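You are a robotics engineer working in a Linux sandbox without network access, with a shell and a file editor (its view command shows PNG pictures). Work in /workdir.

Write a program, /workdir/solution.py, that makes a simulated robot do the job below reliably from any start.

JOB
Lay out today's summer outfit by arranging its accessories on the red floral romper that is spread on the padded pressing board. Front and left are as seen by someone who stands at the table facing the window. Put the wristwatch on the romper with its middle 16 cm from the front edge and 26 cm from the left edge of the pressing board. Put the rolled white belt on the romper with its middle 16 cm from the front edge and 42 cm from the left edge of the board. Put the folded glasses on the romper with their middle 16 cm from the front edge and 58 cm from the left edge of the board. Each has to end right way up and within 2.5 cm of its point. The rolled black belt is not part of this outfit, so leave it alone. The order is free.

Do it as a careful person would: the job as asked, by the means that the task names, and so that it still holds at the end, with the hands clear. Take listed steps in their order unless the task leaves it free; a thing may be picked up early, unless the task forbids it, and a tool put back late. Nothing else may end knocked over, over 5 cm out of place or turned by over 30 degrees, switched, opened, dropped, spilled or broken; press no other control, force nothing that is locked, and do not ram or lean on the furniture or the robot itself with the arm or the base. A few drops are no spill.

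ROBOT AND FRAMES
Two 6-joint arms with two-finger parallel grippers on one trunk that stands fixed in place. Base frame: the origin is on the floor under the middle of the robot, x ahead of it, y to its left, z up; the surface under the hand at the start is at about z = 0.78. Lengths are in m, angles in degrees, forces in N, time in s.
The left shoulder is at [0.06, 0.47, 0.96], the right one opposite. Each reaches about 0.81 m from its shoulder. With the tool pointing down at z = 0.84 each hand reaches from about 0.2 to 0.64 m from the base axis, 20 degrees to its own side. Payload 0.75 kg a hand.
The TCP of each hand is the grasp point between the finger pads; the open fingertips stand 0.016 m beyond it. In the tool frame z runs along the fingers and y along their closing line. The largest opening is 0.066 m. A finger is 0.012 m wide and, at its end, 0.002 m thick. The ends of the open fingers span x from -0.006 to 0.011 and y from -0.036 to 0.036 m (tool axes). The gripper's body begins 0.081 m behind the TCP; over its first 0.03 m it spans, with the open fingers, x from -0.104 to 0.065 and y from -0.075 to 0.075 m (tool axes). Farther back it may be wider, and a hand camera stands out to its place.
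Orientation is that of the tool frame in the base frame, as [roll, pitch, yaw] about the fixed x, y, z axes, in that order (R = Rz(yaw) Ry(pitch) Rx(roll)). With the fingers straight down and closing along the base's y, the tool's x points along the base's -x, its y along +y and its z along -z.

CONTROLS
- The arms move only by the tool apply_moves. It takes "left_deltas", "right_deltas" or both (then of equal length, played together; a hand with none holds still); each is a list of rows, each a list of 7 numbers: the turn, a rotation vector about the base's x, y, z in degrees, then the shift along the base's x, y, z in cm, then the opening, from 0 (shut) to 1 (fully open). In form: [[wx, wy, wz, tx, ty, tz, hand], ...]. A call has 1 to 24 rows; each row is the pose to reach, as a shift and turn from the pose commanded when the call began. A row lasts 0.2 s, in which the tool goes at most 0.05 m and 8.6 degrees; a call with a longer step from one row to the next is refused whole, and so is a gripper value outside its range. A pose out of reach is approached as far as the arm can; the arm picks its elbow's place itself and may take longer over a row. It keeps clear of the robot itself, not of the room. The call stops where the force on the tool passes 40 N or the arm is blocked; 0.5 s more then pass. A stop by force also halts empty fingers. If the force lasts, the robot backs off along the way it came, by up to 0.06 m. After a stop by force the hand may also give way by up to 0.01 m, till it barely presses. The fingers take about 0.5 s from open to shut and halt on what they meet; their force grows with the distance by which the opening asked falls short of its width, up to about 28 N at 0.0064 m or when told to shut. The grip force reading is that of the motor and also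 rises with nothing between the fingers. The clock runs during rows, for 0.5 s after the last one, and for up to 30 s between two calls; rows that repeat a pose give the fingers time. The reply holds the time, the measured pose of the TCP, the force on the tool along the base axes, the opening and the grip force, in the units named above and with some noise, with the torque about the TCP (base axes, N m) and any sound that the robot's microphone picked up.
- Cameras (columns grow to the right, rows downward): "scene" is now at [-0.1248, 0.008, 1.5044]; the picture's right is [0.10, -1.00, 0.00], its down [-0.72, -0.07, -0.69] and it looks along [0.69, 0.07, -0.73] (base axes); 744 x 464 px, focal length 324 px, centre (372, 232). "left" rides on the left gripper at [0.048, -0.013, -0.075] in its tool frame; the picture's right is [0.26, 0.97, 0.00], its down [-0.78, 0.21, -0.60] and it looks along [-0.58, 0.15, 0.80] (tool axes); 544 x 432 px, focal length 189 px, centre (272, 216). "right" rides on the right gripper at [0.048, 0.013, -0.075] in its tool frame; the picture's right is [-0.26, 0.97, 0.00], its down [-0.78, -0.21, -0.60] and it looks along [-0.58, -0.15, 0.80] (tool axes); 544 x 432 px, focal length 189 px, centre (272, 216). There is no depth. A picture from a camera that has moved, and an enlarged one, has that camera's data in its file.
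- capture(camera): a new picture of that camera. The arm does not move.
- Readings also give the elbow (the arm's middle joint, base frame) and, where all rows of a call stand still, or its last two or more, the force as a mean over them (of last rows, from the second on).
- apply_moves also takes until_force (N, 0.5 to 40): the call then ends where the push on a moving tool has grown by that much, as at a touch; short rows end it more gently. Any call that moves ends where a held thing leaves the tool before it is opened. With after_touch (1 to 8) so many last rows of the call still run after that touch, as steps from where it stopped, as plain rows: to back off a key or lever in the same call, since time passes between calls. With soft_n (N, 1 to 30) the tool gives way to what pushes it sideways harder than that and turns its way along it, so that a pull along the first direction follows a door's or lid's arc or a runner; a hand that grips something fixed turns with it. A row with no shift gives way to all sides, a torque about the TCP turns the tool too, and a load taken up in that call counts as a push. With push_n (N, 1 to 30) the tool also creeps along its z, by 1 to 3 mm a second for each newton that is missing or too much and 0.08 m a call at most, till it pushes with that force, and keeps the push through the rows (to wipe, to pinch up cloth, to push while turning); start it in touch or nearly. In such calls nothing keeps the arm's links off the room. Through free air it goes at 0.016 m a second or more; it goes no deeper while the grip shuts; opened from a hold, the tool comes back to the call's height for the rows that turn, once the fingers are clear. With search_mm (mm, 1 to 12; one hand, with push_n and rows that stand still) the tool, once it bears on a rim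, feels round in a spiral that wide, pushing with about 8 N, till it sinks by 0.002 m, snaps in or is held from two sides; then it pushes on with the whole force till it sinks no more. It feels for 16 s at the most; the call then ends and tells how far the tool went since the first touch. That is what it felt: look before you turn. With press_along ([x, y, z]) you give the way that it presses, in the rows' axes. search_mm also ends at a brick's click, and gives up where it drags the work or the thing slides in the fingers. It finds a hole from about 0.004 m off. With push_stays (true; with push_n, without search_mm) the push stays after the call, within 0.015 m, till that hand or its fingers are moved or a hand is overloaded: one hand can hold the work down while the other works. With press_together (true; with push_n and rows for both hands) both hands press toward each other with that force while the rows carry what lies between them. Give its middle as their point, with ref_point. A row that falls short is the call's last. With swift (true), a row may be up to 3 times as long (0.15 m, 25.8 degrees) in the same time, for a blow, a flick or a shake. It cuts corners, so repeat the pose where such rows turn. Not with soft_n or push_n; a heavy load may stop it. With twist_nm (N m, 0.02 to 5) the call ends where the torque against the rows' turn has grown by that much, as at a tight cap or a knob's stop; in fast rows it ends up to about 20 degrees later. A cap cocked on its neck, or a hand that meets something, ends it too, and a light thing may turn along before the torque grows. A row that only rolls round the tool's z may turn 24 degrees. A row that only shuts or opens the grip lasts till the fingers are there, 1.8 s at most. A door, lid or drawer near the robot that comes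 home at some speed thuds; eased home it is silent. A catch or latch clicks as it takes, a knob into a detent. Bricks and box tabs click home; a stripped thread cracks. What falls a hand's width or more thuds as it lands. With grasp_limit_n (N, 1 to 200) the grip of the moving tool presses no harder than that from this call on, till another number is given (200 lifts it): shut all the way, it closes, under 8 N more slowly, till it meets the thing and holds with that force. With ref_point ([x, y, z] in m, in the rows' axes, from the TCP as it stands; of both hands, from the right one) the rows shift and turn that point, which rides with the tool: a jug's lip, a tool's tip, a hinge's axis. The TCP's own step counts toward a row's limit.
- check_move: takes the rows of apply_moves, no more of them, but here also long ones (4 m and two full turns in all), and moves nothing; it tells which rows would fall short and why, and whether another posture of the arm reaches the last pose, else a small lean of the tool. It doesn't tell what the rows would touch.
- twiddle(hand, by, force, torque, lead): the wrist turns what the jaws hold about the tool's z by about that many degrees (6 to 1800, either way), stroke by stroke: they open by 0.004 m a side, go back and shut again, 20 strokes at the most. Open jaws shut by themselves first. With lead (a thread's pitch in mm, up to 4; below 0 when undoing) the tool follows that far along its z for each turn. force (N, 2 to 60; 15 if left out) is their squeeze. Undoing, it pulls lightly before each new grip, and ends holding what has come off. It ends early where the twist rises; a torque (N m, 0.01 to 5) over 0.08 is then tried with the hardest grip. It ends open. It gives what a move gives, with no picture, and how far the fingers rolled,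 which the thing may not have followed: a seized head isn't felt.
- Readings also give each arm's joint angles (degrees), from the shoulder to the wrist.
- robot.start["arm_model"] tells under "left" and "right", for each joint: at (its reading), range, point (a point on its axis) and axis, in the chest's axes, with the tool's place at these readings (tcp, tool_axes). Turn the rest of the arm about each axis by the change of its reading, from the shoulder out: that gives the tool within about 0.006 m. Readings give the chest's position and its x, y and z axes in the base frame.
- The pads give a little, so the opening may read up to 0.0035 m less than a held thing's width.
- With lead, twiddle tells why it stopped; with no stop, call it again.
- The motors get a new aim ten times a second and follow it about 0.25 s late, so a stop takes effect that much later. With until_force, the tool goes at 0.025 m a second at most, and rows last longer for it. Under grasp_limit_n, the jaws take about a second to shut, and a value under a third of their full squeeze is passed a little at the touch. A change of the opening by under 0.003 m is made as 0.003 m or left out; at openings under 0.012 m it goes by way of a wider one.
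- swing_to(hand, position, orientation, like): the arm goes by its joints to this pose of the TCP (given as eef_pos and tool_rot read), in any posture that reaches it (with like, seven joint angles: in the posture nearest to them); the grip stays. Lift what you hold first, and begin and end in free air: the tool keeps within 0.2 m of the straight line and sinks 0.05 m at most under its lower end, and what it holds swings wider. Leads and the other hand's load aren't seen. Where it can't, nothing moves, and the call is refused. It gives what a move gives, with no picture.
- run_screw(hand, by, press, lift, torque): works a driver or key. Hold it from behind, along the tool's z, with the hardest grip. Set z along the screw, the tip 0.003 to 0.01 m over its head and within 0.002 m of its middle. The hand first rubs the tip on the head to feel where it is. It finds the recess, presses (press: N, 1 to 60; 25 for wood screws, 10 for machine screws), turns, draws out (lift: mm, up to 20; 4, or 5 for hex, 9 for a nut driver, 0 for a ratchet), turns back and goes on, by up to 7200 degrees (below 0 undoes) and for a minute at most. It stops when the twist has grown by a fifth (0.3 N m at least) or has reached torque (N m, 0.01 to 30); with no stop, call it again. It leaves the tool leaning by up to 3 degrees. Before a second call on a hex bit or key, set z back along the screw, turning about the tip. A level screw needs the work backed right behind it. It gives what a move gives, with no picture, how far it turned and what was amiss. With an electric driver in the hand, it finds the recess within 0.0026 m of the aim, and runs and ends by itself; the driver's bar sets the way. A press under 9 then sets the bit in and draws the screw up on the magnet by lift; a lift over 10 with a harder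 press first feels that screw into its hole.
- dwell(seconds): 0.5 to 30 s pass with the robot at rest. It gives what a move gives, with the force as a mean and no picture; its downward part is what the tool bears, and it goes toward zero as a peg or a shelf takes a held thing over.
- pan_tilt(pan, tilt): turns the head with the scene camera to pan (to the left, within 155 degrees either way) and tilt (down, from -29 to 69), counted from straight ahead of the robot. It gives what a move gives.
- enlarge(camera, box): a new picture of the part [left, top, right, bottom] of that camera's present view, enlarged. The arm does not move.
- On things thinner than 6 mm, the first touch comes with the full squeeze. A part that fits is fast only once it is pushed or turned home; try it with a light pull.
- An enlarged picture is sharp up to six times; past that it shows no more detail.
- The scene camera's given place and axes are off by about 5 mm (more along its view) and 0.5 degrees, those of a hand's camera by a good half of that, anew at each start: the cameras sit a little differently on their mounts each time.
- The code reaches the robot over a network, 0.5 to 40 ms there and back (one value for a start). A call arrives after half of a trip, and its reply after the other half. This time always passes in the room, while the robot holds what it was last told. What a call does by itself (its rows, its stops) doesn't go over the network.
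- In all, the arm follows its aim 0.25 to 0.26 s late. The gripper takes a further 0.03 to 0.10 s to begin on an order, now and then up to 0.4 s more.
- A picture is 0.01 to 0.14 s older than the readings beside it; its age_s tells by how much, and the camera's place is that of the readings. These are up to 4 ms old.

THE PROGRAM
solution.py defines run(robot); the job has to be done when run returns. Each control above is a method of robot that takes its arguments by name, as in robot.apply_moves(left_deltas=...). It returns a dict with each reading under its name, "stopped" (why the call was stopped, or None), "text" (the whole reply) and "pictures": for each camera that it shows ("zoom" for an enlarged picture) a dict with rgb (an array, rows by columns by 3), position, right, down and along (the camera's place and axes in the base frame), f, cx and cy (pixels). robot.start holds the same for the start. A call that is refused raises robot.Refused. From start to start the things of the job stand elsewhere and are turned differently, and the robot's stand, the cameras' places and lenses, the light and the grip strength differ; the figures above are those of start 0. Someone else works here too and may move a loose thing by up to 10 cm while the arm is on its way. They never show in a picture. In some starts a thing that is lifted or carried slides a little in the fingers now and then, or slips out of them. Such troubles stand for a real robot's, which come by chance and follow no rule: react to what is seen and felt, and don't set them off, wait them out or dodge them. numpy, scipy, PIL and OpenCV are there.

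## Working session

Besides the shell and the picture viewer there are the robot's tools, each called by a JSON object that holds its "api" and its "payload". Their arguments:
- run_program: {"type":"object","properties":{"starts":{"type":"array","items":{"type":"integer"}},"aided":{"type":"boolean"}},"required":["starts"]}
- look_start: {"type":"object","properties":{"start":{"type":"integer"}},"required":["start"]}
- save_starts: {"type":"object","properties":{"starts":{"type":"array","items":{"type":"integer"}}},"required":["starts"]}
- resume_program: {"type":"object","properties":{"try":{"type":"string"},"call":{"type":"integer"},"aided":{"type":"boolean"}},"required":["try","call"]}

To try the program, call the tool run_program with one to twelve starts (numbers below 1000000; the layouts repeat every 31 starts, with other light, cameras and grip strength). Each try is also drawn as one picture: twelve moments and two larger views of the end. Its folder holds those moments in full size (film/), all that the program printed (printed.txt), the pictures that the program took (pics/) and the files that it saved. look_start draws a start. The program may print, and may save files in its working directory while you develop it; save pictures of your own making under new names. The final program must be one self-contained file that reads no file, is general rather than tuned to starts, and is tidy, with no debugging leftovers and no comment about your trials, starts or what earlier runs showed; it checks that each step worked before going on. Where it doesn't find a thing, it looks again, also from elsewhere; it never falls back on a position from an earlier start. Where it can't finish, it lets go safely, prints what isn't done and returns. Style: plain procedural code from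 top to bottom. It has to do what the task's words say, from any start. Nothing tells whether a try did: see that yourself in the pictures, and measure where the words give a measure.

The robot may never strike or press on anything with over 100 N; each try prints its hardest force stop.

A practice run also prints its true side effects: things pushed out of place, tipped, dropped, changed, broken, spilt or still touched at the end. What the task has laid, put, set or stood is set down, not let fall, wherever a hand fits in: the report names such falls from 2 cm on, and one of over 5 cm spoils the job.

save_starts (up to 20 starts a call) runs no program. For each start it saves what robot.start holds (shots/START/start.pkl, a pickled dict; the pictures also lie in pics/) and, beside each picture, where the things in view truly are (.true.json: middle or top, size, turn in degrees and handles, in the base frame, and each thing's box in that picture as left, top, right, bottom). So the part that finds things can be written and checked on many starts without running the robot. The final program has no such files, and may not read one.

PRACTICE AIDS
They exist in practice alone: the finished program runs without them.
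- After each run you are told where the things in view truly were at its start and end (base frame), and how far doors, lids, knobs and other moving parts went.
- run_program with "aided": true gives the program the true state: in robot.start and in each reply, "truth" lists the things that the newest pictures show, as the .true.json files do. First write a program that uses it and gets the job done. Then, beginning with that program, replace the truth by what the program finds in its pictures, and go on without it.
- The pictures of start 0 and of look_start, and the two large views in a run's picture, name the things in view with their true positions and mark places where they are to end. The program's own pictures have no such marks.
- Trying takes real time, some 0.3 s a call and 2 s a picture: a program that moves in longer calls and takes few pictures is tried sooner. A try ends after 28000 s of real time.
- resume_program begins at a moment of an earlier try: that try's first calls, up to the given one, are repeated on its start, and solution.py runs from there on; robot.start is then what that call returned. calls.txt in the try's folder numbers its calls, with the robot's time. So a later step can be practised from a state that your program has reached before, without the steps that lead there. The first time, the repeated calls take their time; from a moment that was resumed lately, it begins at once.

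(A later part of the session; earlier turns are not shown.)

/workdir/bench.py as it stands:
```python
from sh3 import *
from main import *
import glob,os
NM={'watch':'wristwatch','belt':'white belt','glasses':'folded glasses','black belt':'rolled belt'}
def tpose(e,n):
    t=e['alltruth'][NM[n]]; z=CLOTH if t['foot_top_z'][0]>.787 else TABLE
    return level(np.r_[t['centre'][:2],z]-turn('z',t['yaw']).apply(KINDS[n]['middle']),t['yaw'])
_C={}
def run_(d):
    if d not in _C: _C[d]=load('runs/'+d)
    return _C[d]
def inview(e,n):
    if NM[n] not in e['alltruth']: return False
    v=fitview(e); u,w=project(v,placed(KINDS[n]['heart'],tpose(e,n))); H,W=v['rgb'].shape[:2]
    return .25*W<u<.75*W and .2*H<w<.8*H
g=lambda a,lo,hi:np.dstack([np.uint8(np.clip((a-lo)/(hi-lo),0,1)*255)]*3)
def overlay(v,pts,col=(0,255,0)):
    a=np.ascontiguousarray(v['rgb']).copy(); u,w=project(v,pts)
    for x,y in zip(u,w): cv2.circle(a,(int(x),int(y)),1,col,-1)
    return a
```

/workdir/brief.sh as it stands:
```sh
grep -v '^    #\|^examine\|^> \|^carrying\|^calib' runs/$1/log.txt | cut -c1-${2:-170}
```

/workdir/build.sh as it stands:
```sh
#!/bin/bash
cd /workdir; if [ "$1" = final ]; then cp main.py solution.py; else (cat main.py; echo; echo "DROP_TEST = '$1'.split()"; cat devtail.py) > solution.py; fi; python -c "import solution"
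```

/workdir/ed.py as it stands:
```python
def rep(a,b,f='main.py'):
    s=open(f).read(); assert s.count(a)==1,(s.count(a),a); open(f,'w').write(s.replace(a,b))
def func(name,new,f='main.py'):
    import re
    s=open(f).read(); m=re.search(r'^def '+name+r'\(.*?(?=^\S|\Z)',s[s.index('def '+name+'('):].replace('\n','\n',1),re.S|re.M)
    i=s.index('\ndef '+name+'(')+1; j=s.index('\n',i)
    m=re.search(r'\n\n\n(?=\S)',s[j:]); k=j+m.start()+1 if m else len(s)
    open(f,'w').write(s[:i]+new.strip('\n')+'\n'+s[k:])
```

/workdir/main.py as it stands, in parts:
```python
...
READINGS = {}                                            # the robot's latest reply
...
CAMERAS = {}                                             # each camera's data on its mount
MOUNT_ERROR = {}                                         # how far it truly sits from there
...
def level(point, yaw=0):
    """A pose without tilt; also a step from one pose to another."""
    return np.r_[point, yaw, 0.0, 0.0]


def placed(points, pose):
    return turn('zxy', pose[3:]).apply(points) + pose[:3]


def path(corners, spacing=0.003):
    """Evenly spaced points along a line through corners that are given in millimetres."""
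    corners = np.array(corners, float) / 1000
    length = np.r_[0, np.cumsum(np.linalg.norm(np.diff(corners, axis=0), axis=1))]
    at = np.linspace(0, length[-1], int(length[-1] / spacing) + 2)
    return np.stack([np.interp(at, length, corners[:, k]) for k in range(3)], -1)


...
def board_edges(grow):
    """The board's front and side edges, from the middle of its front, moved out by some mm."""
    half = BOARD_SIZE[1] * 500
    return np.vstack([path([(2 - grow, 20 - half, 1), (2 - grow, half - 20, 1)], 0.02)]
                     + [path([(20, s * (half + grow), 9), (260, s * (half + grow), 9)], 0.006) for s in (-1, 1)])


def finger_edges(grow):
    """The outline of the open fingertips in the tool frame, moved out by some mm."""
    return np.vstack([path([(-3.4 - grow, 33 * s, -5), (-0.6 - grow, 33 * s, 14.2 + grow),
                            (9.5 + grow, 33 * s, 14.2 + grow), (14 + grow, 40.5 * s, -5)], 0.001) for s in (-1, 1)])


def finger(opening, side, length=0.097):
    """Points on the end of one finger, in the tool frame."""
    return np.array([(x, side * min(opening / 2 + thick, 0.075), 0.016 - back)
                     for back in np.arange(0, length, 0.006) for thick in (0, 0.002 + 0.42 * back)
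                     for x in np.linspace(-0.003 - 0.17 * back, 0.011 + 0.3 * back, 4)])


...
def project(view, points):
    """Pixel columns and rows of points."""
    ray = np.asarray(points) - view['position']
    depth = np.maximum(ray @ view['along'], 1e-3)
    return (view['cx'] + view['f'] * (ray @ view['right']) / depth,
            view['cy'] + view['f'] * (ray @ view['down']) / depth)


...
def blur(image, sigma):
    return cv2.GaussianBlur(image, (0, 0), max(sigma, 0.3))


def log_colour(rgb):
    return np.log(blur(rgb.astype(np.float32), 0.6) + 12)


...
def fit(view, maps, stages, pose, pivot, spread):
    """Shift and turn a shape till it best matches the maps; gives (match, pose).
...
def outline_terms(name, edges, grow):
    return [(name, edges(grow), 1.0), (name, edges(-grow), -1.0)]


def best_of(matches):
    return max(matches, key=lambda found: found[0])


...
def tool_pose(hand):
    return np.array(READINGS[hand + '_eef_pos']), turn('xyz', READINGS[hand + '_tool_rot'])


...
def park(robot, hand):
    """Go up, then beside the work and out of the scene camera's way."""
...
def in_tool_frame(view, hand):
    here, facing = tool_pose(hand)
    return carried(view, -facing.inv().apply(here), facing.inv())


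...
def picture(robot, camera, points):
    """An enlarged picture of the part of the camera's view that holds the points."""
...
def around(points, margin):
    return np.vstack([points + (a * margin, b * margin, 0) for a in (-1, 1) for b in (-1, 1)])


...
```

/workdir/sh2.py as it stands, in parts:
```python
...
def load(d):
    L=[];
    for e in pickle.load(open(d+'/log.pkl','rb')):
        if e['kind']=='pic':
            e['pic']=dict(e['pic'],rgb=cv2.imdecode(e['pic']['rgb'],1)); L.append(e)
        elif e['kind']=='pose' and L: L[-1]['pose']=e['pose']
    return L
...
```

```bash
cd /workdir && grep -h '^calibrate_hand' runs/01[68]_*/log.txt | paste - - | cut -c1-120; bash brief.sh 020_start1003 170 | grep -v "^find_board" | grep "make_plan\|creep\|take\|glasses m" | cut -c1-160; cat t10.py
```

```text
calibrate_hand: [0.0009 0.0024 0.0007]	calibrate_hand: [ 0.005   0.0032 -0.0022]
calibrate_hand: [ 0.0011 -0.0017 -0.0042]	calibrate_hand: [ 0.0021 -0.0019  0.0007]
calibrate_hand: [-0.      0.0037  0.003 ]	calibrate_hand: [-0.0011  0.0007  0.0008]
calibrate_hand: [ 0.004   0.0007 -0.0025]	calibrate_hand: [-0.0007  0.0015 -0.0007]
calibrate_hand: [-0.0035 -0.0027  0.0039]	calibrate_hand: [ 0.0004  0.0009 -0.0016]
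calibrate_hand: [-0.0005 -0.0003 -0.0022]	calibrate_hand: [-0.004  -0.0006  0.0029]
calibrate_hand: [-0.0003  0.0008 -0.0035]	calibrate_hand: [ 0.0018 -0.0023 -0.0035]
calibrate_hand: [-0.0019  0.0006  0.0049]	calibrate_hand: [-0.0018  0.0022 -0.0019]
calibrate_hand: [-0.0007  0.0037  0.0016]	calibrate_hand: [ 0.0043 -0.0005 -0.0056]
calibrate_hand: [ 0.0033 -0.     -0.0042]	calibrate_hand: [ 0.0018 -0.0031 -0.0003]
calibrate_hand: [ 0.0019 -0.0021 -0.0018]	calibrate_hand: [-0.0035  0.0004  0.0018]
calibrate_hand: [ 0.0063 -0.0014 -0.0029]	calibrate_hand: [-0.0005 -0.0011  0.0046]
calibrate_hand: [-0.0007  0.0018 -0.0033]	calibrate_hand: [ 0.0006 -0.0026  0.0041]
calibrate_hand: [ 0.0021 -0.0006 -0.0023]	calibrate_hand: [ 0.0007 -0.0039  0.0026]
calibrate_hand: [ 0.0024 -0.0036 -0.0024]	calibrate_hand: [-0.0008 -0.0042  0.0033]
calibrate_hand: [0.0027 0.0001 0.0002]	calibrate_hand: [ 0.0033 -0.0013 -0.0004]
calibrate_hand: [ 0.0023 -0.      0.0012]	calibrate_hand: [0.0002 0.0022 0.0002]
calibrate_hand: [-0.0019 -0.0004  0.0001]	calibrate_hand: [ 0.0065 -0.0004 -0.0029]
calibrate_hand: [-0.0011  0.0006  0.0034]	calibrate_hand: [-0.0017  0.0006 -0.0014]
survey: scene watch miss 259 [-199.  166.] belt miss 301 [-301.   -8.] glasses miss 253 [-251.  -32.] missing []
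make_plan: watch left point [0.     0.     0.0204] z [-0.6428  0.     -0.766 ] az -91 turn 45 strain 0.00 0.03 clear 3 55
take: FAILED
survey: scene watch miss 283 [-250.  132.] belt miss 301 [-301.   -8.] glasses miss 253 [-251.  -32.] missing []
make_plan: belt right point [ 0.0104 -0.0267  0.044 ] z [ 0.483   0.1294 -0.866 ] az 15 turn 0 strain 0.00 0.78 clear 101 92
creep: False left [ 2.  -3.  -8.5]
creep: True left [ 0.9 -2.2 -1.2]
take: FAILED
survey: scene watch miss 283 [-250.  132.] belt miss 290 [-290.   -2.] glasses miss 253 [-251.  -32.] missing []
make_plan: glasses right point [0.     0.008  0.0347] z [ 0.4226 -0.31   -0.8517] az 8 turn 15 strain 0.00 0.00 clear 54 71
hand_look: glasses m 0.71 [ 0.3873 -0.2539  0.7711 -2.1236  0.      0.    ] change [12.9  6.  -8.9 -1.4] vs true [12.3  8.1 -8.9] yaw -2 tilt 0.0
hand_look: glasses m 0.71 [ 0.3861 -0.2563  0.7692 -2.1236  0.      0.    ] change [-1.2 -2.5 -1.9  0. ] vs true [ 11.1   5.7 -10.8] yaw -2 tilt 0.0
creep: False left [ 2.5 -2.7 -5.1]
hand_look: glasses m 0.49 [ 0.3856 -0.2575  0.7677 -2.1236  0.      0.    ] change [-0.5 -1.2 -1.5  0. ] vs true [ 10.6   4.5 -12.3] yaw -2 tilt 0.0
take: ok width 0.0403 off [ 1.1  2.3 -7.7]
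creep: False left [ -1.5  -0.5 -29.1]
creep: True left [-0.2 -0.1 -1.7]
survey: scene watch miss 283 [-250.  132.] belt miss 290 [-290.   -2.] glasses miss 5 [-3. -4.] missing []
make_plan: watch left point [0.     0.     0.0204] z [-0.6428  0.     -0.766 ] az -89 turn 45 strain 0.00 0.01 clear 34 55
creep: True left [ 0.6 -0.6  1.3]
take: ok width 0.0385 off [-2.  -0.1  0.4]
creep: False left [ -1.6   0.6 -29. ]
creep: True left [-1.4  0.9 -3.1]
survey: scene watch miss 9 [-5.  7.] belt miss 290 [-290.   -2.] glasses miss 4 [-3. -3.] missing []
make_plan: belt right point [ 0.0104 -0.0267  0.044 ] z [ 0.483   0.1294 -0.866 ] az 18 turn 0 strain 0.00 0.75 clear 120 71
creep: False left [  9.4  -0.1 -22.2]
creep: True left [-0.2 -1.  -0.4]
take: FAILED
survey: scene watch miss 9 [-5.  7.] belt miss 290 [-290.   -3.] glasses miss 4 [-2. -3.] missing []
make_plan: belt right point [ 0.0104 -0.0267  0.044 ] z [ 0.483   0.1294 -0.866 ] az 18 turn 0 strain 0.00 0.75 clear 121 72
creep: False left [ 2.2 -2.  -8.6]
creep: True left [-0.4 -0.1 -0. ]
take: FAILED
survey: scene watch miss 9 [-5.  8.] belt miss 281 [-281.   -0.] glasses miss 4 [-2. -3.] missing []
make_plan: belt right point [ 0.0022 -0.0285  0.045 ] z [ 0.5736  0.     -0.8192] az 3 turn 15 strain 0.00 0.22 clear 126 63
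creep: False left [  9.4  -2.6 -17.8]
creep: True left [-0.1 -0.1 -0.4]
take: FAILED
survey: scene watch miss 9 [-5.  8.] belt miss 278 [-278.   -1.] glasses miss 4 [-3. -3.] missing []
make_plan: belt right point [ 0.0022 -0.0285  0.045 ] z [ 0.5736  0.     -0.8192] az 2 turn 15 strain 0.00 0.23 clear 123 64
creep: False left [  7.8  -2.7 -17.1]
creep: True left [ 0.5  0.  -1.4]
take: FAILED
survey: scene watch miss 9 [-5.  8.] belt miss 272 [-272.   -0.] glasses miss 4 [-3. -3.] missing []
make_plan: belt right point [ 0.0022 -0.0285  0.045 ] z [ 0.5736  0.     -0.8192] az 2 turn 15 strain 0.00 0.22 clear 117 63
creep: False left [ 11.5  -1.4 -17.6]
creep: True left [ 1.1 -0.3 -1.2]
take: FAILED
survey: scene watch miss 9 [-5.  8.] belt miss 270 [-270.   -2.] glasses miss 4 [-3. -3.] missing []
make_plan: belt right point [-0.0053 -0.0281  0.045 ] z [ 0.554  -0.1485 -0.8192] az -13 turn 25 strain 0.00 0.23 clear 118 68
creep: False left [ 2.2 -4.4 -8.1]
creep: True left [-0.3 -1.6 -2.1]
take: FAILED
survey: scene watch miss 9 [-6.  7.] belt miss 257 [-257.   -2.] glasses miss 4 [-2. -3.] missing []
make_plan: belt right point [-0.0053  0.0281  0.045 ] z [ 0.554   0.1485 -0.8192] az 20 turn 25 strain 0.00 0.19 clear 105 69
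creep: False left [ 10.    1.3 -19.9]
creep: True left [-0.9 -1.1 -1.5]
take: FAILED
survey: scene watch miss 9 [-5.  8.] belt miss 256 [-256.   -2.] glasses miss 3 [-2. -3.] missing []
make_plan: belt right point [ 0.0104 -0.0267  0.044 ] z [ 0.483   0.1294 -0.866 ] az 20 turn 0 strain 0.00 0.74 clear 85 68
creep: False left [  7.5  -0.  -21.7]
creep: True left [ 0.8 -1.4 -0.5]
take: FAILED
survey: scene watch miss 9 [-6.  7.] belt miss 255 [-255.   -1.] glasses miss 4 [-2. -3.] missing []
make_plan: belt right point [-0.0044  0.0283  0.044 ] z [ 0.483   0.1294 -0.866 ] az 21 turn 25 strain 0.00 0.67 clear 104 76
creep: False left [ 10.3   2.  -21.2]
creep: True left [-0.7  0.3 -1.5]
take: FAILED
survey: scene watch miss 9 [-5.  7.] belt miss 255 [-255.   -1.] glasses miss 4 [-2. -3.] missing []
from t2 import *
ims=[];lab=[]
for spec in sys.argv[1:]:
    d,i,n=spec.split(':'); e=run_(d)[int(i)]; cur[0]=e; p=tpose(e,n)
    if e['c']=='scene':
        v=fitview(e); H,W=v['rgb'].shape[:2]
        ray=v['along']+v['right']*(W/2-v['cx'])/v['f']+v['down']*(H/2-v['cy'])/v['f']; c=v['position']+ray*(.8-v['position'][2])/ray[2]
        m,q,nn=P.examine(None,'scene',board,n,c); sc=2
    else:
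        least=KINDS[n]['least']; KINDS[n]['least']=0; p=resting(board,n,p); q=P.hand_look(None,e['c'],n,p+level((.006,-.004,0),4),search=.03); m=M[0]; KINDS[n]['least']=least; sc=3
    v=M[1]; F=features(v,sc); print(spec,e['tag'],m,(q-p)*[1000,1000,1000,1,1,1])
    ims+=[e['pic']['rgb'],overlay(v,placed(np.vstack([t[1] for t in KINDS[n]['fine'] if t[2]>0]),q)),g(F['odd'],0,1),g(F['brown'],0,1)]; lab+=[spec,f'{m:.2f}','','']
sheet(ims,lab,400)
```

```bash
cd /workdir && cat t2.py | head -70; cat > t12.py <<'EOF'
"""offline hand calibration from any run folder's pictures"""
import sys, json, glob, os, pickle, numpy as np, cv2
import main as P
from main import *
np.set_printoptions(precision=1, suppress=True, linewidth=200)
def calib_views(run):
    L = pickle.load(open(f'runs/{run}/log.pkl', 'rb'))
    pics = [e for e in L if e['kind'] == 'pic'][:4]
    out = {}
    for e in pics:
        h = e['c']; READINGS.clear(); READINGS.update(e['r'])
        v = dict(e['pic']); v['rgb'] = cv2.imdecode(v['rgb'], 1)
        out.setdefault(h, []).append(in_tool_frame(v, h))
    return out
def fits(views):
    maps = [{'bright': log_colour(view['rgb']).max(2)} for view in views]
    stages = [(outline_terms('bright', finger_edges, grow), sigma, 6) for grow, sigma in ((3, 2.5), (2, 1), (1, 0.3))]
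    return [[fit(view, bright, stages, level(depth * view['along']), (0, 0, 0), (0.002, 0.003, 0, 0)) for depth in (-0.005, 0, 0.005)] for view, bright in zip(views, maps)]
def draw(v, poses):
    im = v['rgb'].copy()
    for p, c in zip(poses, ((0, 255, 0), (255, 0, 0), (0, 128, 255))):
        for u, w in zip(*project(v, placed(finger_edges(0), p))): cv2.circle(im, (int(u), int(w)), 1, c, -1)
    return im
if __name__ == '__main__':
    ims = []
    for h, views in calib_views(sys.argv[1]).items():
        for v, F in zip(views, fits(views)):
            print(h, v['rgb'].shape, [(round(m, 2), -p[:3] * 1000) for m, p in F])
            im = draw(v, [np.zeros(6), best_of(F)[1]]); s = 640 / im.shape[1]; im = cv2.resize(im, None, fx=s, fy=s)
            c = np.zeros((420, 640, 3), np.uint8); c[:im.shape[0]] = im[:420]; ims.append(c)
    cv2.imwrite('pics/a.png', np.vstack([np.hstack(ims[:2]), np.hstack(ims[2:])])[..., ::-1])
EOF
python t12.py 020_start1003
```

```text
from bench import *
import main as P, time
np.set_printoptions(precision=1,suppress=True,linewidth=200)
board=level([.465,-.07,.78])
cur=[None]
def pic(robot,c,pts): return fitview(cur[0])
P.picture=pic
M=[0]; ft=P.fit_thing
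def ft2(*a):
    r=ft(*a); M[0]=r[0]; M[1:]=[a[0]]; return r
P.fit_thing=ft2
if __name__=='__main__':
  mode=sys.argv[1]; names=sys.argv[2].split(','); ims=[];lab=[]
  for d in sys.argv[3:]:
    for n in names:
      seen=set()
      for i,e in enumerate(run_(d)):
        w=e['tag'].split(' ')
        if not e['tag'].endswith(n) or 'black' in e['tag'] or NM[n] not in e['alltruth']: continue
        cur[0]=e; p=tpose(e,n); t0=time.time()
        if mode=='scene' and w[0]=='examine':
            v=fitview(e); H,W=v['rgb'].shape[:2]
            ray=v['along']+v['right']*(W/2-v['cx'])/v['f']+v['down']*(H/2-v['cy'])/v['f']; c=v['position']+ray*(.8-v['position'][2])/ray[2]
            key=tuple(np.round(np.r_[c[:2]/.03,p[:2]/.01]))
            if key in seen: continue
            seen.add(key); there=np.linalg.norm((c-p[:3])[:2])<.035
            m,q,nn=P.examine(None,'scene',board,n,p+level([.008,-.008,0]) if there else c)
            print(d,i,n,'THERE' if there else 'none',f'z{p[2]} m {m:.2f} {nn}',(q-p)*[1000,1000,1000,1,1,1] if there else '',f'{time.time()-t0:.1f}s')
        if mode=='hand' and w[0] in('hand_look','after'):
            q=P.hand_look(None,e['c'],n,p,search=.03); m=M[0]; h=np.array(e['r'][e['c']+'_eef_pos'])[2]-p[2]
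            print(d,i,w[0],n,f'z{p[2]} h {h*1000:.0f} m {m:.2f}',None if q is None else (q-p)*[1000,1000,1000,1,1,1],f'{time.time()-t0:.1f}s')
            if q is not None or 1: ims.append(overlay(M[1],placed(np.vstack([t[1] for t in KINDS[n]['fine'] if t[2]>0]),p if q is None else q))); lab.append(f'{d} {i} {m:.2f}')
  if ims: sheet(ims[:40],lab[:40],320)
left (432, 544, 3) [(0.93, array([ 2.8, -0.3, -5.4])), (0.95, array([ 2.8, -0.4, -5.5])), (0.96, array([ 2.8, -0.4, -5.5]))]
left (432, 544, 3) [(0.79, array([-1.3, -2.3,  6.3])), (0.97, array([ 2.9, -0.7, -5.6])), (0.98, array([ 2.9, -0.7, -5.6]))]
right (432, 544, 3) [(0.83, array([ 2. ,  1.3, -3.6])), (0.84, array([ 2. ,  1.2, -3.7])), (0.84, array([ 2. ,  1.3, -3.7]))]
right (432, 544, 3) [(0.84, array([-4.1,  0.6, 15.1])), (0.85, array([-4.1,  0.6, 15.1])), (0.73, array([-2.2,  2.9,  8.9]))]
```

View /workdir/pics/a.png

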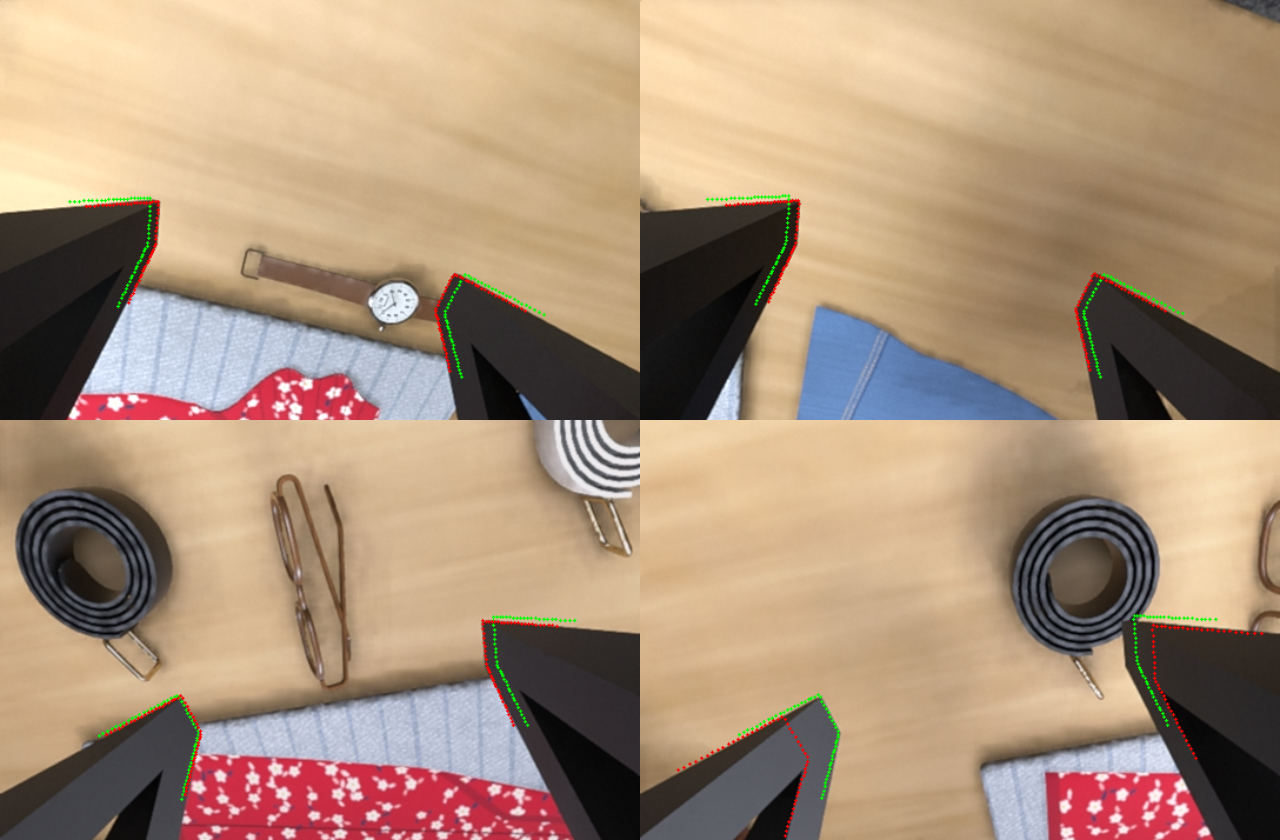

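```bash
cd /workdir; ls runs | tr '\n' ' '; echo; ls shots | tr '\n' ' '; echo; cat runs/019_start1003/pics/004_zoom.json; echo; cat runs/019_start1003/pics/000_right.json; python - <<'EOF'
import pickle, numpy as np, glob
import main as P
from main import *
np.set_printoptions(precision=4, suppress=True)
for s in (0,1,2,3,4,5):
    st = pickle.load(open(f'shots/{s}/start.pkl','rb')); READINGS.update(st)
    v = in_tool_frame(st['pictures']['right'],'right'); print(s, v['position'], v['along'], v['right'], v['f'])
EOF
```

```text
003_start0 004_start9 005_start9 006_start0 006_start1 006_start10 006_start11 006_start14 006_start18 006_start3 006_start4 006_start7 006_start8 007_start9 008_start1 008_start7 008_start8 008_start9 009_start0 009_start3 009_start4 009_start7 009_start8 009_start9 010_start1 010_start2 010_start5 010_start6 011_start31 011_start33 011_start37 012_start2 012_start32 012_start34 012_start35 012_start36 012_start6 013_start2 013_start38 013_start39 013_start40 013_start41 013_start42 014_start40 015_start12 015_start14 015_start15 015_start17 015_start40 016_start10 016_start11 016_start13 016_start16 016_start18 016_start19 016_start20 016_start43 016_start45 016_start46 016_start48 016_start49 017_start21 017_start22 017_start23 017_start24 017_start25 017_start26 017_start27 017_start28 017_start29 017_start30 018_start22 018_start23 018_start24 018_start25 018_start26 018_start27 018_start29 019_start1001 019_start1002 019_start1003 019_start1004 019_start1005 019_start1006 019_start1007 019_start1008 019_start1009 019_start1010 019_start1011 019_start1012 020_start1003 
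0 1 10 11 12 13 14 15 16 17 18 19 2 20 3 4 5 6 7 8 9 
{"position": [0.2982, -0.2231, 1.1188], "right": [0.2522, 0.9677, -0.0093], "down": [0.7809, -0.1978, 0.5924], "along": [0.5714, -0.1567, -0.8056], "f": 403.0, "cx": 288.0, "cy": 288.5, "age_s": 0.043}
{"position": [0.2981, -0.2229, 1.1189], "right": [0.2538, 0.9672, -0.0083], "down": [0.7812, -0.2, 0.5914], "along": [0.5703, -0.1566, -0.8064], "f": 188.9, "cx": 272.0, "cy": 216.0, "age_s": 0.04}0 [ 0.048   0.0128 -0.0755] [-0.5763 -0.1565  0.802 ] [-0.2585  0.966   0.0027] 188.9
1 [ 0.0484  0.0126 -0.0748] [-0.5766 -0.1526  0.8027] [-0.2564  0.9666 -0.0005] 188.9
2 [ 0.0479  0.0128 -0.0751] [-0.577  -0.1531  0.8022] [-0.2535  0.9673  0.0024] 188.9
3 [ 0.0481  0.0128 -0.075 ] [-0.5771 -0.1519  0.8023] [-0.256   0.9668 -0.0011] 188.9
4 [ 0.0486  0.0129 -0.0752] [-0.5777 -0.1528  0.8018] [-0.2555  0.9668  0.0002] 188.9
5 [ 0.0482  0.0132 -0.0755] [-0.5771 -0.1526  0.8023] [-0.2567  0.9665 -0.0009] 188.9
```

```bash
cd /workdir && cat > t13.py <<'EOF'
"""offline bench of hand calibration on all runs"""
import sys, json, glob, os, numpy as np, cv2
from multiprocessing import Pool
import main as P
from main import *
np.set_printoptions(precision=1, suppress=True, linewidth=200)
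def nominal(h):
    s = 1 if h == 'right' else -1
    along = np.array([-0.577, -0.153 * s, 0.8022]); right = np.array([-0.256 * s, 0.9667, 0]); right -= along * (along @ right); right /= np.linalg.norm(right)
    return dict(position=np.array([0.0482, 0.0128 * s, -0.0752]), along=along, right=right, down=np.cross(along, right))
def dataset():
    out = {}
    for d in sorted(glob.glob('runs/0[012]*')):
        if d < 'runs/009': continue
        zs = sorted(glob.glob(d + '/pics/*_zoom.png'))[:4]
        if [os.path.basename(z)[:3] for z in zs] != ['001', '003', '004', '006']: continue
        for h, pair in (('left', zs[:2]), ('right', zs[2:])):
            out[d.split('start')[1], h] = pair
    return out
def load(h, pair):
    vs = []
    for z in pair:
        j = json.load(open(z[:-3] + 'json')); vs.append(dict(nominal(h), f=j['f'], cx=j['cx'], cy=j['cy'], rgb=cv2.imread(z)[..., ::-1].copy()))
    return vs
STAGES = [(outline_terms('bright', finger_edges, grow), sigma, 6) for grow, sigma in ((3, 2.5), (2, 1), (1, 0.3))]
def one(view, m): return [fit(view, {'bright': m}, STAGES, level(depth * view['along']), (0, 0, 0), (0.002, 0.003, 0, 0)) for depth in (-0.005, 0, 0.005)]
def f_log(rgb): return log_colour(rgb).max(2)
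def f_lin(rgb):
    b = blur(rgb.astype(np.float32), 0.6).max(2); return b / np.percentile(b, 75)
def f_clip(rgb):
    b = blur(rgb.astype(np.float32), 0.6).max(2); return (b / np.percentile(b, 75)).clip(0.3, 0.8) * 2
def f_warm(rgb):
    c = blur(rgb.astype(np.float32), 0.6); b = c[..., 0] - 0.5 * c[..., 2]; return (b / np.percentile(b, 75)).clip(0.2, 0.8) / 0.6
FE = {n: globals()['f_' + n] for n in sys.argv[1:]}
def job(item):
    (s, h), pair = item; vs = load(h, pair); R = {}
    for n, f in FE.items():
        R[n] = [one(v, f(v['rgb'])) for v in vs]
    return (s, h), R
if __name__ == '__main__':
    cv2.setNumThreads(1)
    D = dataset(); print(len(D), 'hands')
    with Pool(os.cpu_count()) as p: res = p.map(job, list(D.items()))
    import pickle; pickle.dump(res, open('calib.pkl', 'wb'))
    for n in FE:
        print('==', n); spread = []; ms = []
        for key, R in res:
            allp = np.array([-p[:3] * 1000 for F in R[n] for m, p in F]); best = [best_of(F) for F in R[n]]
            d = np.linalg.norm(best[0][1] - best[1][1]) * 1000; spread.append(d); ms += [b[0] for b in best]
            bad = (np.linalg.norm(allp - np.median(allp, 0), axis=1) > 2).sum()
            if d > 2 or bad: print(key, [(round(m, 2), -p[:3] * 1000) for m, p in best], 'stray fits', bad)
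        print('views differ: median %.2f  90%% %.2f max %.2f; match min %.2f median %.2f' % (np.median(spread), np.percentile(spread, 90), max(spread), min(ms), np.median(ms)))
EOF
nproc; OMP_NUM_THREADS=1 OPENBLAS_NUM_THREADS=1 python t13.py log lin clip warm
```

```text
2
72 hands
== log
('4', 'right') [(0.9, array([ 2.8, -2.1, -1.5])), (0.94, array([ 2.9, -2.1, -1.2]))] stray fits 2
('35', 'right') [(0.84, array([ 4.1,  0.1, -4.1])), (0.91, array([ 1.9, -2.7,  2.9]))] stray fits 2
('39', 'right') [(1.0, array([-1.6,  1.7,  2.7])), (0.8, array([-1.6,  1.7,  2.9]))] stray fits 2
('40', 'left') [(0.87, array([-0.4,  0.6,  1.8])), (0.88, array([-0.5,  0.6,  1.7]))] stray fits 2
('42', 'left') [(0.78, array([-0.9, -0.2, -4.1])), (0.88, array([-0.8, -0.3, -3.6]))] stray fits 1
('42', 'right') [(0.89, array([ 0.4, -2.3,  1.9])), (0.98, array([ 0.5, -2.3,  2. ]))] stray fits 1
('12', 'left') [(0.92, array([ 0.2,  0.7, -4.9])), (0.88, array([ 0.2,  0.7, -4.9]))] stray fits 1
('12', 'right') [(1.01, array([ 2.1, -1.9, -0.1])), (0.94, array([ 2.1, -1.9,  0. ]))] stray fits 2
('14', 'right') [(0.99, array([ 3.6, -0. , -1.3])), (0.91, array([ 3.7, -0.1, -1.1]))] stray fits 2
('15', 'right') [(0.98, array([ 1.4,  2.4, -2.1])), (0.94, array([ 1.4,  2.4, -2.2]))] stray fits 2
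('18', 'right') [(0.98, array([ 0.4,  1.2, -1.5])), (0.98, array([ 0.7,  1.1, -1.3]))] stray fits 2
('43', 'right') [(0.91, array([-2. ,  2.1, -2.1])), (0.82, array([-4.2, -0.8,  4.3]))] stray fits 6
('21', 'left') [(0.84, array([ 3.1, -0.5, -7.5])), (0.85, array([ 3.3, -0.4, -7.4]))] stray fits 2
('21', 'right') [(0.84, array([ 2.4,  0.3, -4.5])), (0.84, array([ 0.1, -2.4,  2.2]))] stray fits 2
('27', 'right') [(0.69, array([ 6.7, -0.6, -2.8])), (0.89, array([ 6.7, -0.7, -2.6]))] stray fits 2
('29', 'right') [(0.9, array([-2.2,  0.3, -1.4])), (0.87, array([-4.4, -2.6,  5.3]))] stray fits 6
('1002', 'right') [(0.77, array([ 1.6, -0.1, -1.7])), (0.91, array([ 1.8, -0.2, -1.3]))] stray fits 1
('1003', 'right') [(0.84, array([ 2.2,  1.1, -3.5])), (0.85, array([-4.1,  0.3, 15.2]))] stray fits 2
('1006', 'right') [(0.87, array([-0.8, -0.9,  3. ])), (0.91, array([-3.3, -3.9,  9.8]))] stray fits 6
('1008', 'right') [(0.71, array([ 1.2,  0.1, -3. ])), (0.83, array([ 1.3,  0.1, -3. ]))] stray fits 6
('1010', 'right') [(0.98, array([ 1.4,  1.8, -0.4])), (1.02, array([ 1.5,  1.8, -0.5]))] stray fits 1
('1012', 'left') [(0.75, array([ 6.2,  1.3, -2.8])), (0.73, array([ 2. , -0.4,  8.9]))] stray fits 1
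('1012', 'right') [(0.85, array([-0.8, -3.1,  4.8])), (0.86, array([ 1.8, -0.3, -1.8]))] stray fits 1
views differ: median 0.15  90% 6.75 max 19.68; match min 0.60 median 0.91
== lin
('8', 'left') [(0.34, array([ 4.6,  2.6, -8.4])), (0.46, array([ 4.6,  2.6, -8.4]))] stray fits 6
('8', 'right') [(0.41, array([ 2.4, -1.9, -1.9])), (0.47, array([-0.2, -4.6,  4.6]))] stray fits 6
('35', 'right') [(0.49, array([ 4.2,  0.1, -4.5])), (0.51, array([ 4.4,  0.2, -3.9]))] stray fits 2
('15', 'right') [(0.56, array([ 1.4,  2.4, -2.4])), (0.57, array([ 1.4,  2.4, -2.3]))] stray fits 1
('18', 'right') [(0.55, array([ 0.5,  1.2, -1.9])), (0.59, array([ 0.7,  1.2, -1.4]))] stray fits 1
('43', 'right') [(0.59, array([-2. ,  2.1, -2.2])), (0.49, array([-1.9,  2.1, -1.9]))] stray fits 2
('21', 'right') [(0.49, array([ 2.6,  0.3, -4.8])), (0.56, array([ 2.5,  0.3, -4.8]))] stray fits 2
('27', 'right') [(0.38, array([ 6.8, -0.6, -3. ])), (0.52, array([ 6.8, -0.6, -2.8]))] stray fits 1
('29', 'right') [(0.51, array([-2.2,  0.3, -1.6])), (0.54, array([-2.1,  0.3, -1.4]))] stray fits 2
('1003', 'right') [(0.52, array([ 2.3,  1.1, -3.8])), (0.47, array([ 2.3,  1.1, -3.4]))] stray fits 1
('1006', 'right') [(0.54, array([-0.8, -0.8,  2.6])), (0.51, array([-0.8, -0.9,  2.9]))] stray fits 1
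views differ: median 0.15  90% 0.44 max 7.53; match min 0.34 median 0.54
== clip
('8', 'left') [(0.59, array([ 4.7,  2.6, -8.6])), (0.64, array([ 4.6,  2.6, -8.3]))] stray fits 1
('8', 'right') [(0.6, array([ 2.3, -1.9, -1.8])), (0.66, array([-0.1, -4.5,  4.3]))] stray fits 2
('35', 'right') [(0.68, array([ 4.1,  0.1, -4.3])), (0.71, array([ 4.4,  0.1, -3.7]))] stray fits 1
('43', 'right') [(0.78, array([-2. ,  2.1, -1.9])), (0.69, array([-1.9,  2. , -1.7]))] stray fits 1
('29', 'right') [(0.78, array([-2.2,  0.3, -1.7])), (0.75, array([-2.2,  0.3, -1.2]))] stray fits 1
('1003', 'right') [(0.76, array([ 2.2,  1.1, -3.5])), (0.66, array([ 2.2,  1.1, -3.2]))] stray fits 1
views differ: median 0.18  90% 0.46 max 7.14; match min 0.59 median 0.77
== warm
('8', 'left') [(0.45, array([ 4.8,  2.5, -8.4])), (0.6, array([ 4.6,  2.7, -8.1]))] stray fits 1
('8', 'right') [(0.38, array([ 2.4, -1.8, -2. ])), (0.59, array([-0.2, -4.5,  4.5]))] stray fits 2
('34', 'left') [(0.34, array([ 0.6, -2.9, -5.2])), (0.76, array([ 0.7, -2.8, -2.8]))] stray fits 1
('35', 'right') [(0.65, array([ 4.2,  0.2, -4.2])), (0.7, array([ 4.3,  0.1, -3.7]))] stray fits 1
('15', 'right') [(0.68, array([ 1.4,  2.4, -2.3])), (0.76, array([ 1.4,  2.4, -2.2]))] stray fits 1
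('18', 'right') [(0.71, array([ 0.6,  1.2, -1.8])), (0.75, array([ 0.7,  1.1, -1.2]))] stray fits 1
('43', 'right') [(0.65, array([-1.9,  2.2, -2.2])), (0.65, array([-1.9,  2. , -1.5]))] stray fits 2
('29', 'right') [(0.66, array([-2.2,  0.4, -1.8])), (0.7, array([-2.1,  0.2, -1. ]))] stray fits 1
('1003', 'right') [(0.68, array([ 2.3,  1.1, -3.4])), (0.65, array([ 2.3,  1. , -2.8]))] stray fits 1
('1012', 'right') [(0.47, array([ 1.4, -0.3, -2.6])), (0.7, array([ 1.8, -0.3, -1.7]))] stray fits 1
views differ: median 0.28  90% 0.75 max 7.45; match min 0.34 median 0.70
```

```bash
cd /workdir && cat > t14.py <<'EOF'
import sys; sys.argv[1:] = []
from t13 import *
from t12 import draw
D = dataset(); ims = []
for key in (('8','right'), ('8','left'), ('35','right')):
    for v in load(key[1], D[key]):
        F = one(v, f_clip(v['rgb'])); im = draw(v, [p for m, p in F]); ims.append(im[130:400])
cv2.imwrite('pics/a.png', np.vstack([np.hstack(ims[i:i+2]) for i in (0,2,4)])[..., ::-1])
EOF
python t14.py
```

```text
(no output)
```

View /workdir/pics/a.png

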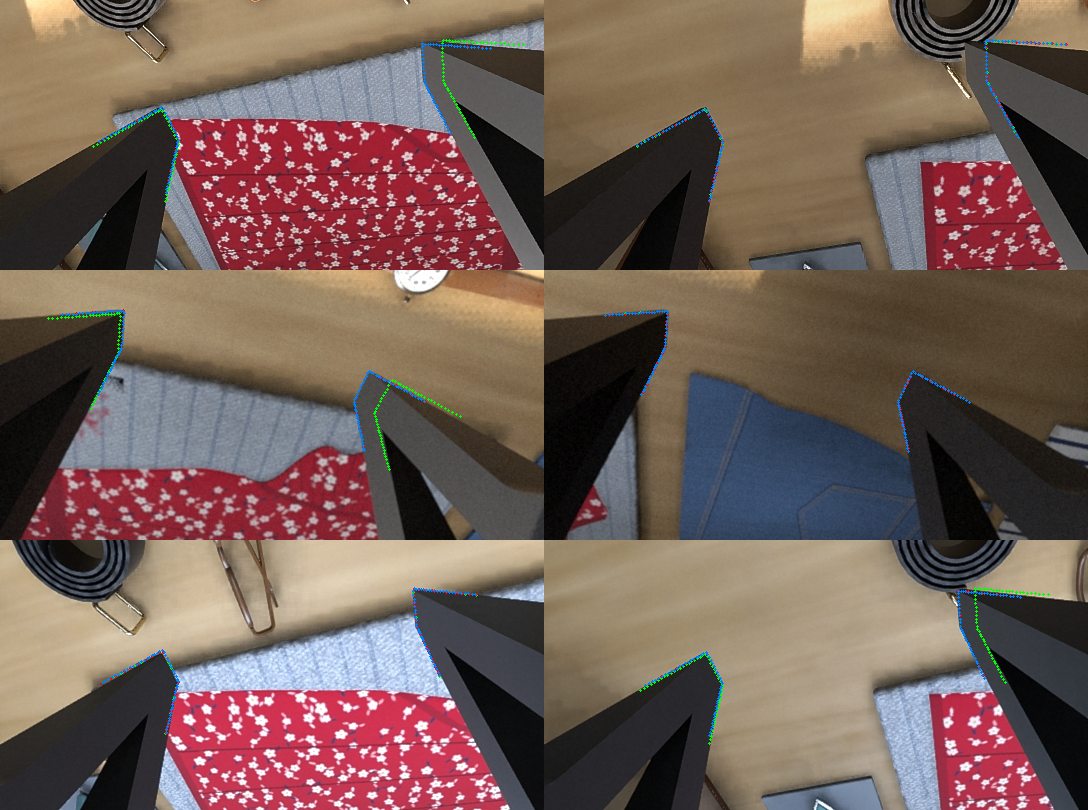

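```bash
cd /workdir && cat > t15.py <<'EOF'
import sys; names = sys.argv[1:]; sys.argv[1:] = []
from t13 import *
import pickle
REF = {}
for key, R in pickle.load(open('calib.pkl', 'rb')):
    REF[key] = np.median([best_of(R[n][k])[1] for n in ('lin', 'clip', 'warm') for k in (0, 1)] + [best_of(R['clip'][0])[1]], 0)
def parts(rgb):
    c = blur(rgb.astype(np.float32), 0.6); b = c.max(2); ch = b - c.min(2)
    return b / np.percentile(b, 75), ch / np.percentile(ch, 75)
def ramp(x, a, b): return np.float32(((x - a) / (b - a)).clip(0, 1))
def stack(vs):
    assert vs[0]['rgb'].shape == vs[1]['rgb'].shape
    p = [parts(v['rgb']) for v in vs]; return np.array([q[0] for q in p]), np.array([q[1] for q in p])
V = dict(
    bmean=lambda b, c: ramp(b, .3, .8).mean(0),
    bmax=lambda b, c: ramp(b, .3, .8).max(0),
    cmax=lambda b, c: ramp(c, .3, .7).max(0),
    both=lambda b, c: (ramp(b, .3, .8) + ramp(c, .3, .7)).mean(0) / 2,
    bothmax=lambda b, c: (ramp(b, .3, .8) + ramp(c, .3, .7)).max(0) / 2,
    hi=lambda b, c: (ramp(b, .45, .85) + ramp(c, .3, .7)).max(0) / 2,
    himean=lambda b, c: (ramp(b, .45, .85) + ramp(c, .3, .7)).mean(0) / 2,
    either=lambda b, c: np.maximum(ramp(b, .5, .9), ramp(c, .3, .7)).max(0),
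)
def job2(item):
    key, pair = item; vs = load(key[1], pair); b, c = stack(vs); R = {}
    dpx = max(abs(vs[0][k] - vs[1][k]) for k in ('cx', 'cy', 'f'))
    for n in names:
        m = V[n](b, c); v = vs[0]
        F = [fit(v, {'bright': m}, STAGES[skip:], level(depth * v['along']), (0, 0, 0), (0.002, 0.003, 0, 0)) for depth in (-0.012, -0.005, 0, 0.005, 0.012) for skip in (0, 1)]
        R[n] = F
    return key, dpx, R
if __name__ == '__main__':
    cv2.setNumThreads(1)
    with Pool(2) as p: res = p.map(job2, list(dataset().items()))
    print('box shifts', sorted(set(round(r[1], 1) for r in res)))
    for n in names:
        rows = []
        for key, dpx, R in res:
            F = R[n]; e = np.array([np.linalg.norm(p - REF[key]) * 1000 for m, p in F]); m = np.array([m for m, p in F])
            good = m[e < 2].max() if (e < 2).any() else 0; bad = m[e >= 2].max() if (e >= 2).any() else 0
            rows.append((good - bad, key, good, e[m.argmax()], (e[[2, 4, 6]] < 2).sum(), (F[m.argmax()][1] - REF[key])[:3] * 1000))
        rows.sort(key=lambda r: r[0])
        print(n, 'worst margins', [(r[1], round(r[0], 2)) for r in rows[:4]], 'min good %.2f' % min(r[2] for r in rows), 'err max %.1f' % max(r[3] for r in rows), 'starts ok min', min(r[4] for r in rows), 'bias', np.mean([r[5] for r in rows], 0))
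EOF
OMP_NUM_THREADS=1 OPENBLAS_NUM_THREADS=1 timeout 570 python t15.py bmean bmax cmax both bothmax hi himean either
```

```text
box shifts [0.0]
bmean worst margins [(('8', 'right'), np.float64(0.02)), (('35', 'right'), np.float64(0.11)), (('43', 'right'), np.float64(0.13)), (('1012', 'right'), np.float64(0.15))] min good 0.62 err max 0.3 starts ok min 1 bias [-0. -0. -0.]
bmax worst margins [(('8', 'right'), np.float64(0.03)), (('1012', 'right'), np.float64(0.12)), (('8', 'left'), np.float64(0.18)), (('1012', 'left'), np.float64(0.7))] min good 0.63 err max 0.7 starts ok min 1 bias [ 0.  -0.  -0.1]
cmax worst margins [(('8', 'left'), np.float64(0.27)), (('27', 'right'), np.float64(0.77)), (('8', 'right'), np.float64(0.77)), (('32', 'right'), np.float64(0.78))] min good 0.70 err max 1.3 starts ok min 3 bias [ 0.  -0.1 -0.2]
both worst margins [(('8', 'right'), np.float64(0.06)), (('15', 'right'), np.float64(0.11)), (('35', 'right'), np.float64(0.12)), (('1003', 'right'), np.float64(0.12))] min good 0.55 err max 0.3 starts ok min 2 bias [-0. -0.  0.]
bothmax worst margins [(('8', 'right'), np.float64(0.11)), (('8', 'left'), np.float64(0.23)), (('1012', 'left'), np.float64(0.76)), (('27', 'right'), np.float64(0.76))] min good 0.65 err max 0.7 starts ok min 3 bias [ 0.  -0.  -0.1]
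hi worst margins [(('8', 'left'), np.float64(0.24)), (('1002', 'left'), np.float64(0.73)), (('42', 'left'), np.float64(0.73)), (('8', 'right'), np.float64(0.74))] min good 0.68 err max 0.5 starts ok min 3 bias [-0. -0.  0.]
himean worst margins [(('27', 'right'), np.float64(0.09)), (('8', 'right'), np.float64(0.09)), (('1003', 'right'), np.float64(0.11)), (('15', 'right'), np.float64(0.11))] min good 0.57 err max 0.5 starts ok min 2 bias [-0.1 -0.   0.1]
either worst margins [(('8', 'left'), np.float64(0.27)), (('8', 'right'), np.float64(0.77)), (('2', 'right'), np.float64(0.79)), (('16', 'right'), np.float64(0.8))] min good 0.70 err max 1.2 starts ok min 3 bias [ 0.  -0.  -0.2]
```

```bash
cd /workdir && cat > t16.py <<'EOF'
import re, glob, sys, numpy as np
np.set_printoptions(precision=1, suppress=True)
S = {}
for f in sorted(sum((glob.glob(f'runs/{p}_*/log.txt') for p in sys.argv[1:]), [])):
    seen = {}
    for l in open(f):
        if l.startswith('find_board: ['): b = np.array(re.search(r'\[(.*?)\]', l).group(1).split(), float)
        m = re.match(r'examine: (watch|belt|glasses) at .* -> \1 m ([\d.]+) \[(.*?)\] vs true \[(.*?)\]', l)
        if m and float(m.group(2)) > .55:
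            p = np.array(m.group(3).split(), float); e = np.array(m.group(4).split(), float)
            if np.abs(e[:2]).max() < 30 and (p[0] > .58 or p[0] < .42): seen[m.group(1), 'board' if p[0] > .5 else 'table'] = e[0] - (b[0] - .465) * 1000
    for k, v in seen.items(): S.setdefault(k, []).append(v)
for k, v in sorted(S.items()): print(k, len(v), 'mean %.1f sd %.1f min %.1f max %.1f' % (np.mean(v), np.std(v), min(v), max(v)))
EOF
python t16.py 015 016 018 020; cat ed.py
```

```text
('belt', 'board') 24 mean -3.2 sd 0.8 min -5.1 max -2.0
('belt', 'table') 25 mean -0.0 sd 1.2 min -2.5 max 3.2
('glasses', 'board') 20 mean -0.2 sd 1.9 min -3.6 max 3.1
('glasses', 'table') 25 mean -0.2 sd 1.9 min -3.9 max 3.7
('watch', 'board') 25 mean -2.5 sd 1.6 min -6.8 max 0.5
('watch', 'table') 22 mean -1.7 sd 1.6 min -4.6 max 2.1
def rep(a,b,f='main.py'):
    s=open(f).read(); assert s.count(a)==1,(s.count(a),a); open(f,'w').write(s.replace(a,b))
def func(name,new,f='main.py'):
    import re
    s=open(f).read(); m=re.search(r'^def '+name+r'\(.*?(?=^\S|\Z)',s[s.index('def '+name+'('):].replace('\n','\n',1),re.S|re.M)
    i=s.index('\ndef '+name+'(')+1; j=s.index('\n',i)
    m=re.search(r'\n\n\n(?=\S)',s[j:]); k=j+m.start()+1 if m else len(s)
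    open(f,'w').write(s[:i]+new.strip('\n')+'\n'+s[k:])
```

```bash
cd /workdir && python - <<'EOF'
from ed import *
rep("path([(2 - grow, 20 - half, 1), (2 - grow, half - 20, 1)], 0.02)", "path([(4 - grow, 20 - half, 1), (4 - grow, half - 20, 1)], 0.02)")
func('calibrate_hand', '''
def fingertip_picture(robot, hand):
    """A picture of the fingertips, in the tool frame, and a map of what in it is not finger.

    The fingers are dark, or grey where the light falls on them.
    """
    here, facing = tool_pose(hand)
    view = in_tool_frame(picture(robot, hand, facing.apply(around(finger_edges(8), 0.008)) + here), hand)
    colour = blur(np.float32(view['rgb']), 0.6)
    bright, vivid = [value / (np.percentile(value, 75) + 1e-3) for value in (colour.max(2), np.ptp(colour, axis=2))]
    return view, np.float32(np.interp(bright, (0.45, 0.85), (0, 0.5)) + np.interp(vivid, (0.3, 0.7), (0, 0.5)))


def calibrate_hand(robot, hand):
    """Park the hand and find where its camera sits, from where it shows the fingertips against two backgrounds."""
    CAMERAS[hand] = in_tool_frame(robot.start['pictures'][hand], hand)
    _, first = fingertip_picture(robot, hand)
    park(robot, hand)
    view, second = fingertip_picture(robot, hand)
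    maps = {'room': np.maximum(first, second)}
    stages = [(outline_terms('room', finger_edges, grow), sigma, 6) for grow, sigma in ((3, 2.5), (2, 1), (1, 0.3))]
    match, pose = best_of(fit(view, maps, stages, level(depth * view['along']), (0, 0, 0), (0.002, 0.003, 0, 0))
                          for depth in (-0.005, 0, 0.005))
    if match > 0.4:
        MOUNT_ERROR[hand] = -pose[:3]
''')
EOF
grep -n -A30 "^def fingertip_picture" main.py | head -40; python -m pyflakes main.py; ./build.sh
```

```text
483:def fingertip_picture(robot, hand):
484-    """A picture of the fingertips, in the tool frame, and a map of what in it is not finger.
485-
486-    The fingers are dark, or grey where the light falls on them.
487-    """
488-    here, facing = tool_pose(hand)
489-    view = in_tool_frame(picture(robot, hand, facing.apply(around(finger_edges(8), 0.008)) + here), hand)
490-    colour = blur(np.float32(view['rgb']), 0.6)
491-    bright, vivid = [value / (np.percentile(value, 75) + 1e-3) for value in (colour.max(2), np.ptp(colour, axis=2))]
492-    return view, np.float32(np.interp(bright, (0.45, 0.85), (0, 0.5)) + np.interp(vivid, (0.3, 0.7), (0, 0.5)))
493-
494-
495-def calibrate_hand(robot, hand):
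496-    """Park the hand and find where its camera sits, from where it shows the fingertips against two backgrounds."""
497-    CAMERAS[hand] = in_tool_frame(robot.start['pictures'][hand], hand)
498-    _, first = fingertip_picture(robot, hand)
499-    park(robot, hand)
500-    view, second = fingertip_picture(robot, hand)
501-    maps = {'room': np.maximum(first, second)}
502-    stages = [(outline_terms('room', finger_edges, grow), sigma, 6) for grow, sigma in ((3, 2.5), (2, 1), (1, 0.3))]
503-    match, pose = best_of(fit(view, maps, stages, level(depth * view['along']), (0, 0, 0), (0.002, 0.003, 0, 0))
504-                          for depth in (-0.005, 0, 0.005))
505-    if match > 0.4:
506-        MOUNT_ERROR[hand] = -pose[:3]
507-
508-
509-def find_board(robot, pan, tilt):
510-    """The pose of the middle of the board's front edge, or None.  Its width also ranges the camera."""
511-    READINGS.update(robot.pan_tilt(pan=pan, tilt=tilt))
512-    view = CAMERAS['scene'] = robot.capture(camera='scene')['pictures']['scene']
513-    colour = log_colour(view['rgb'])
python3.13: No module named pyflakes
```

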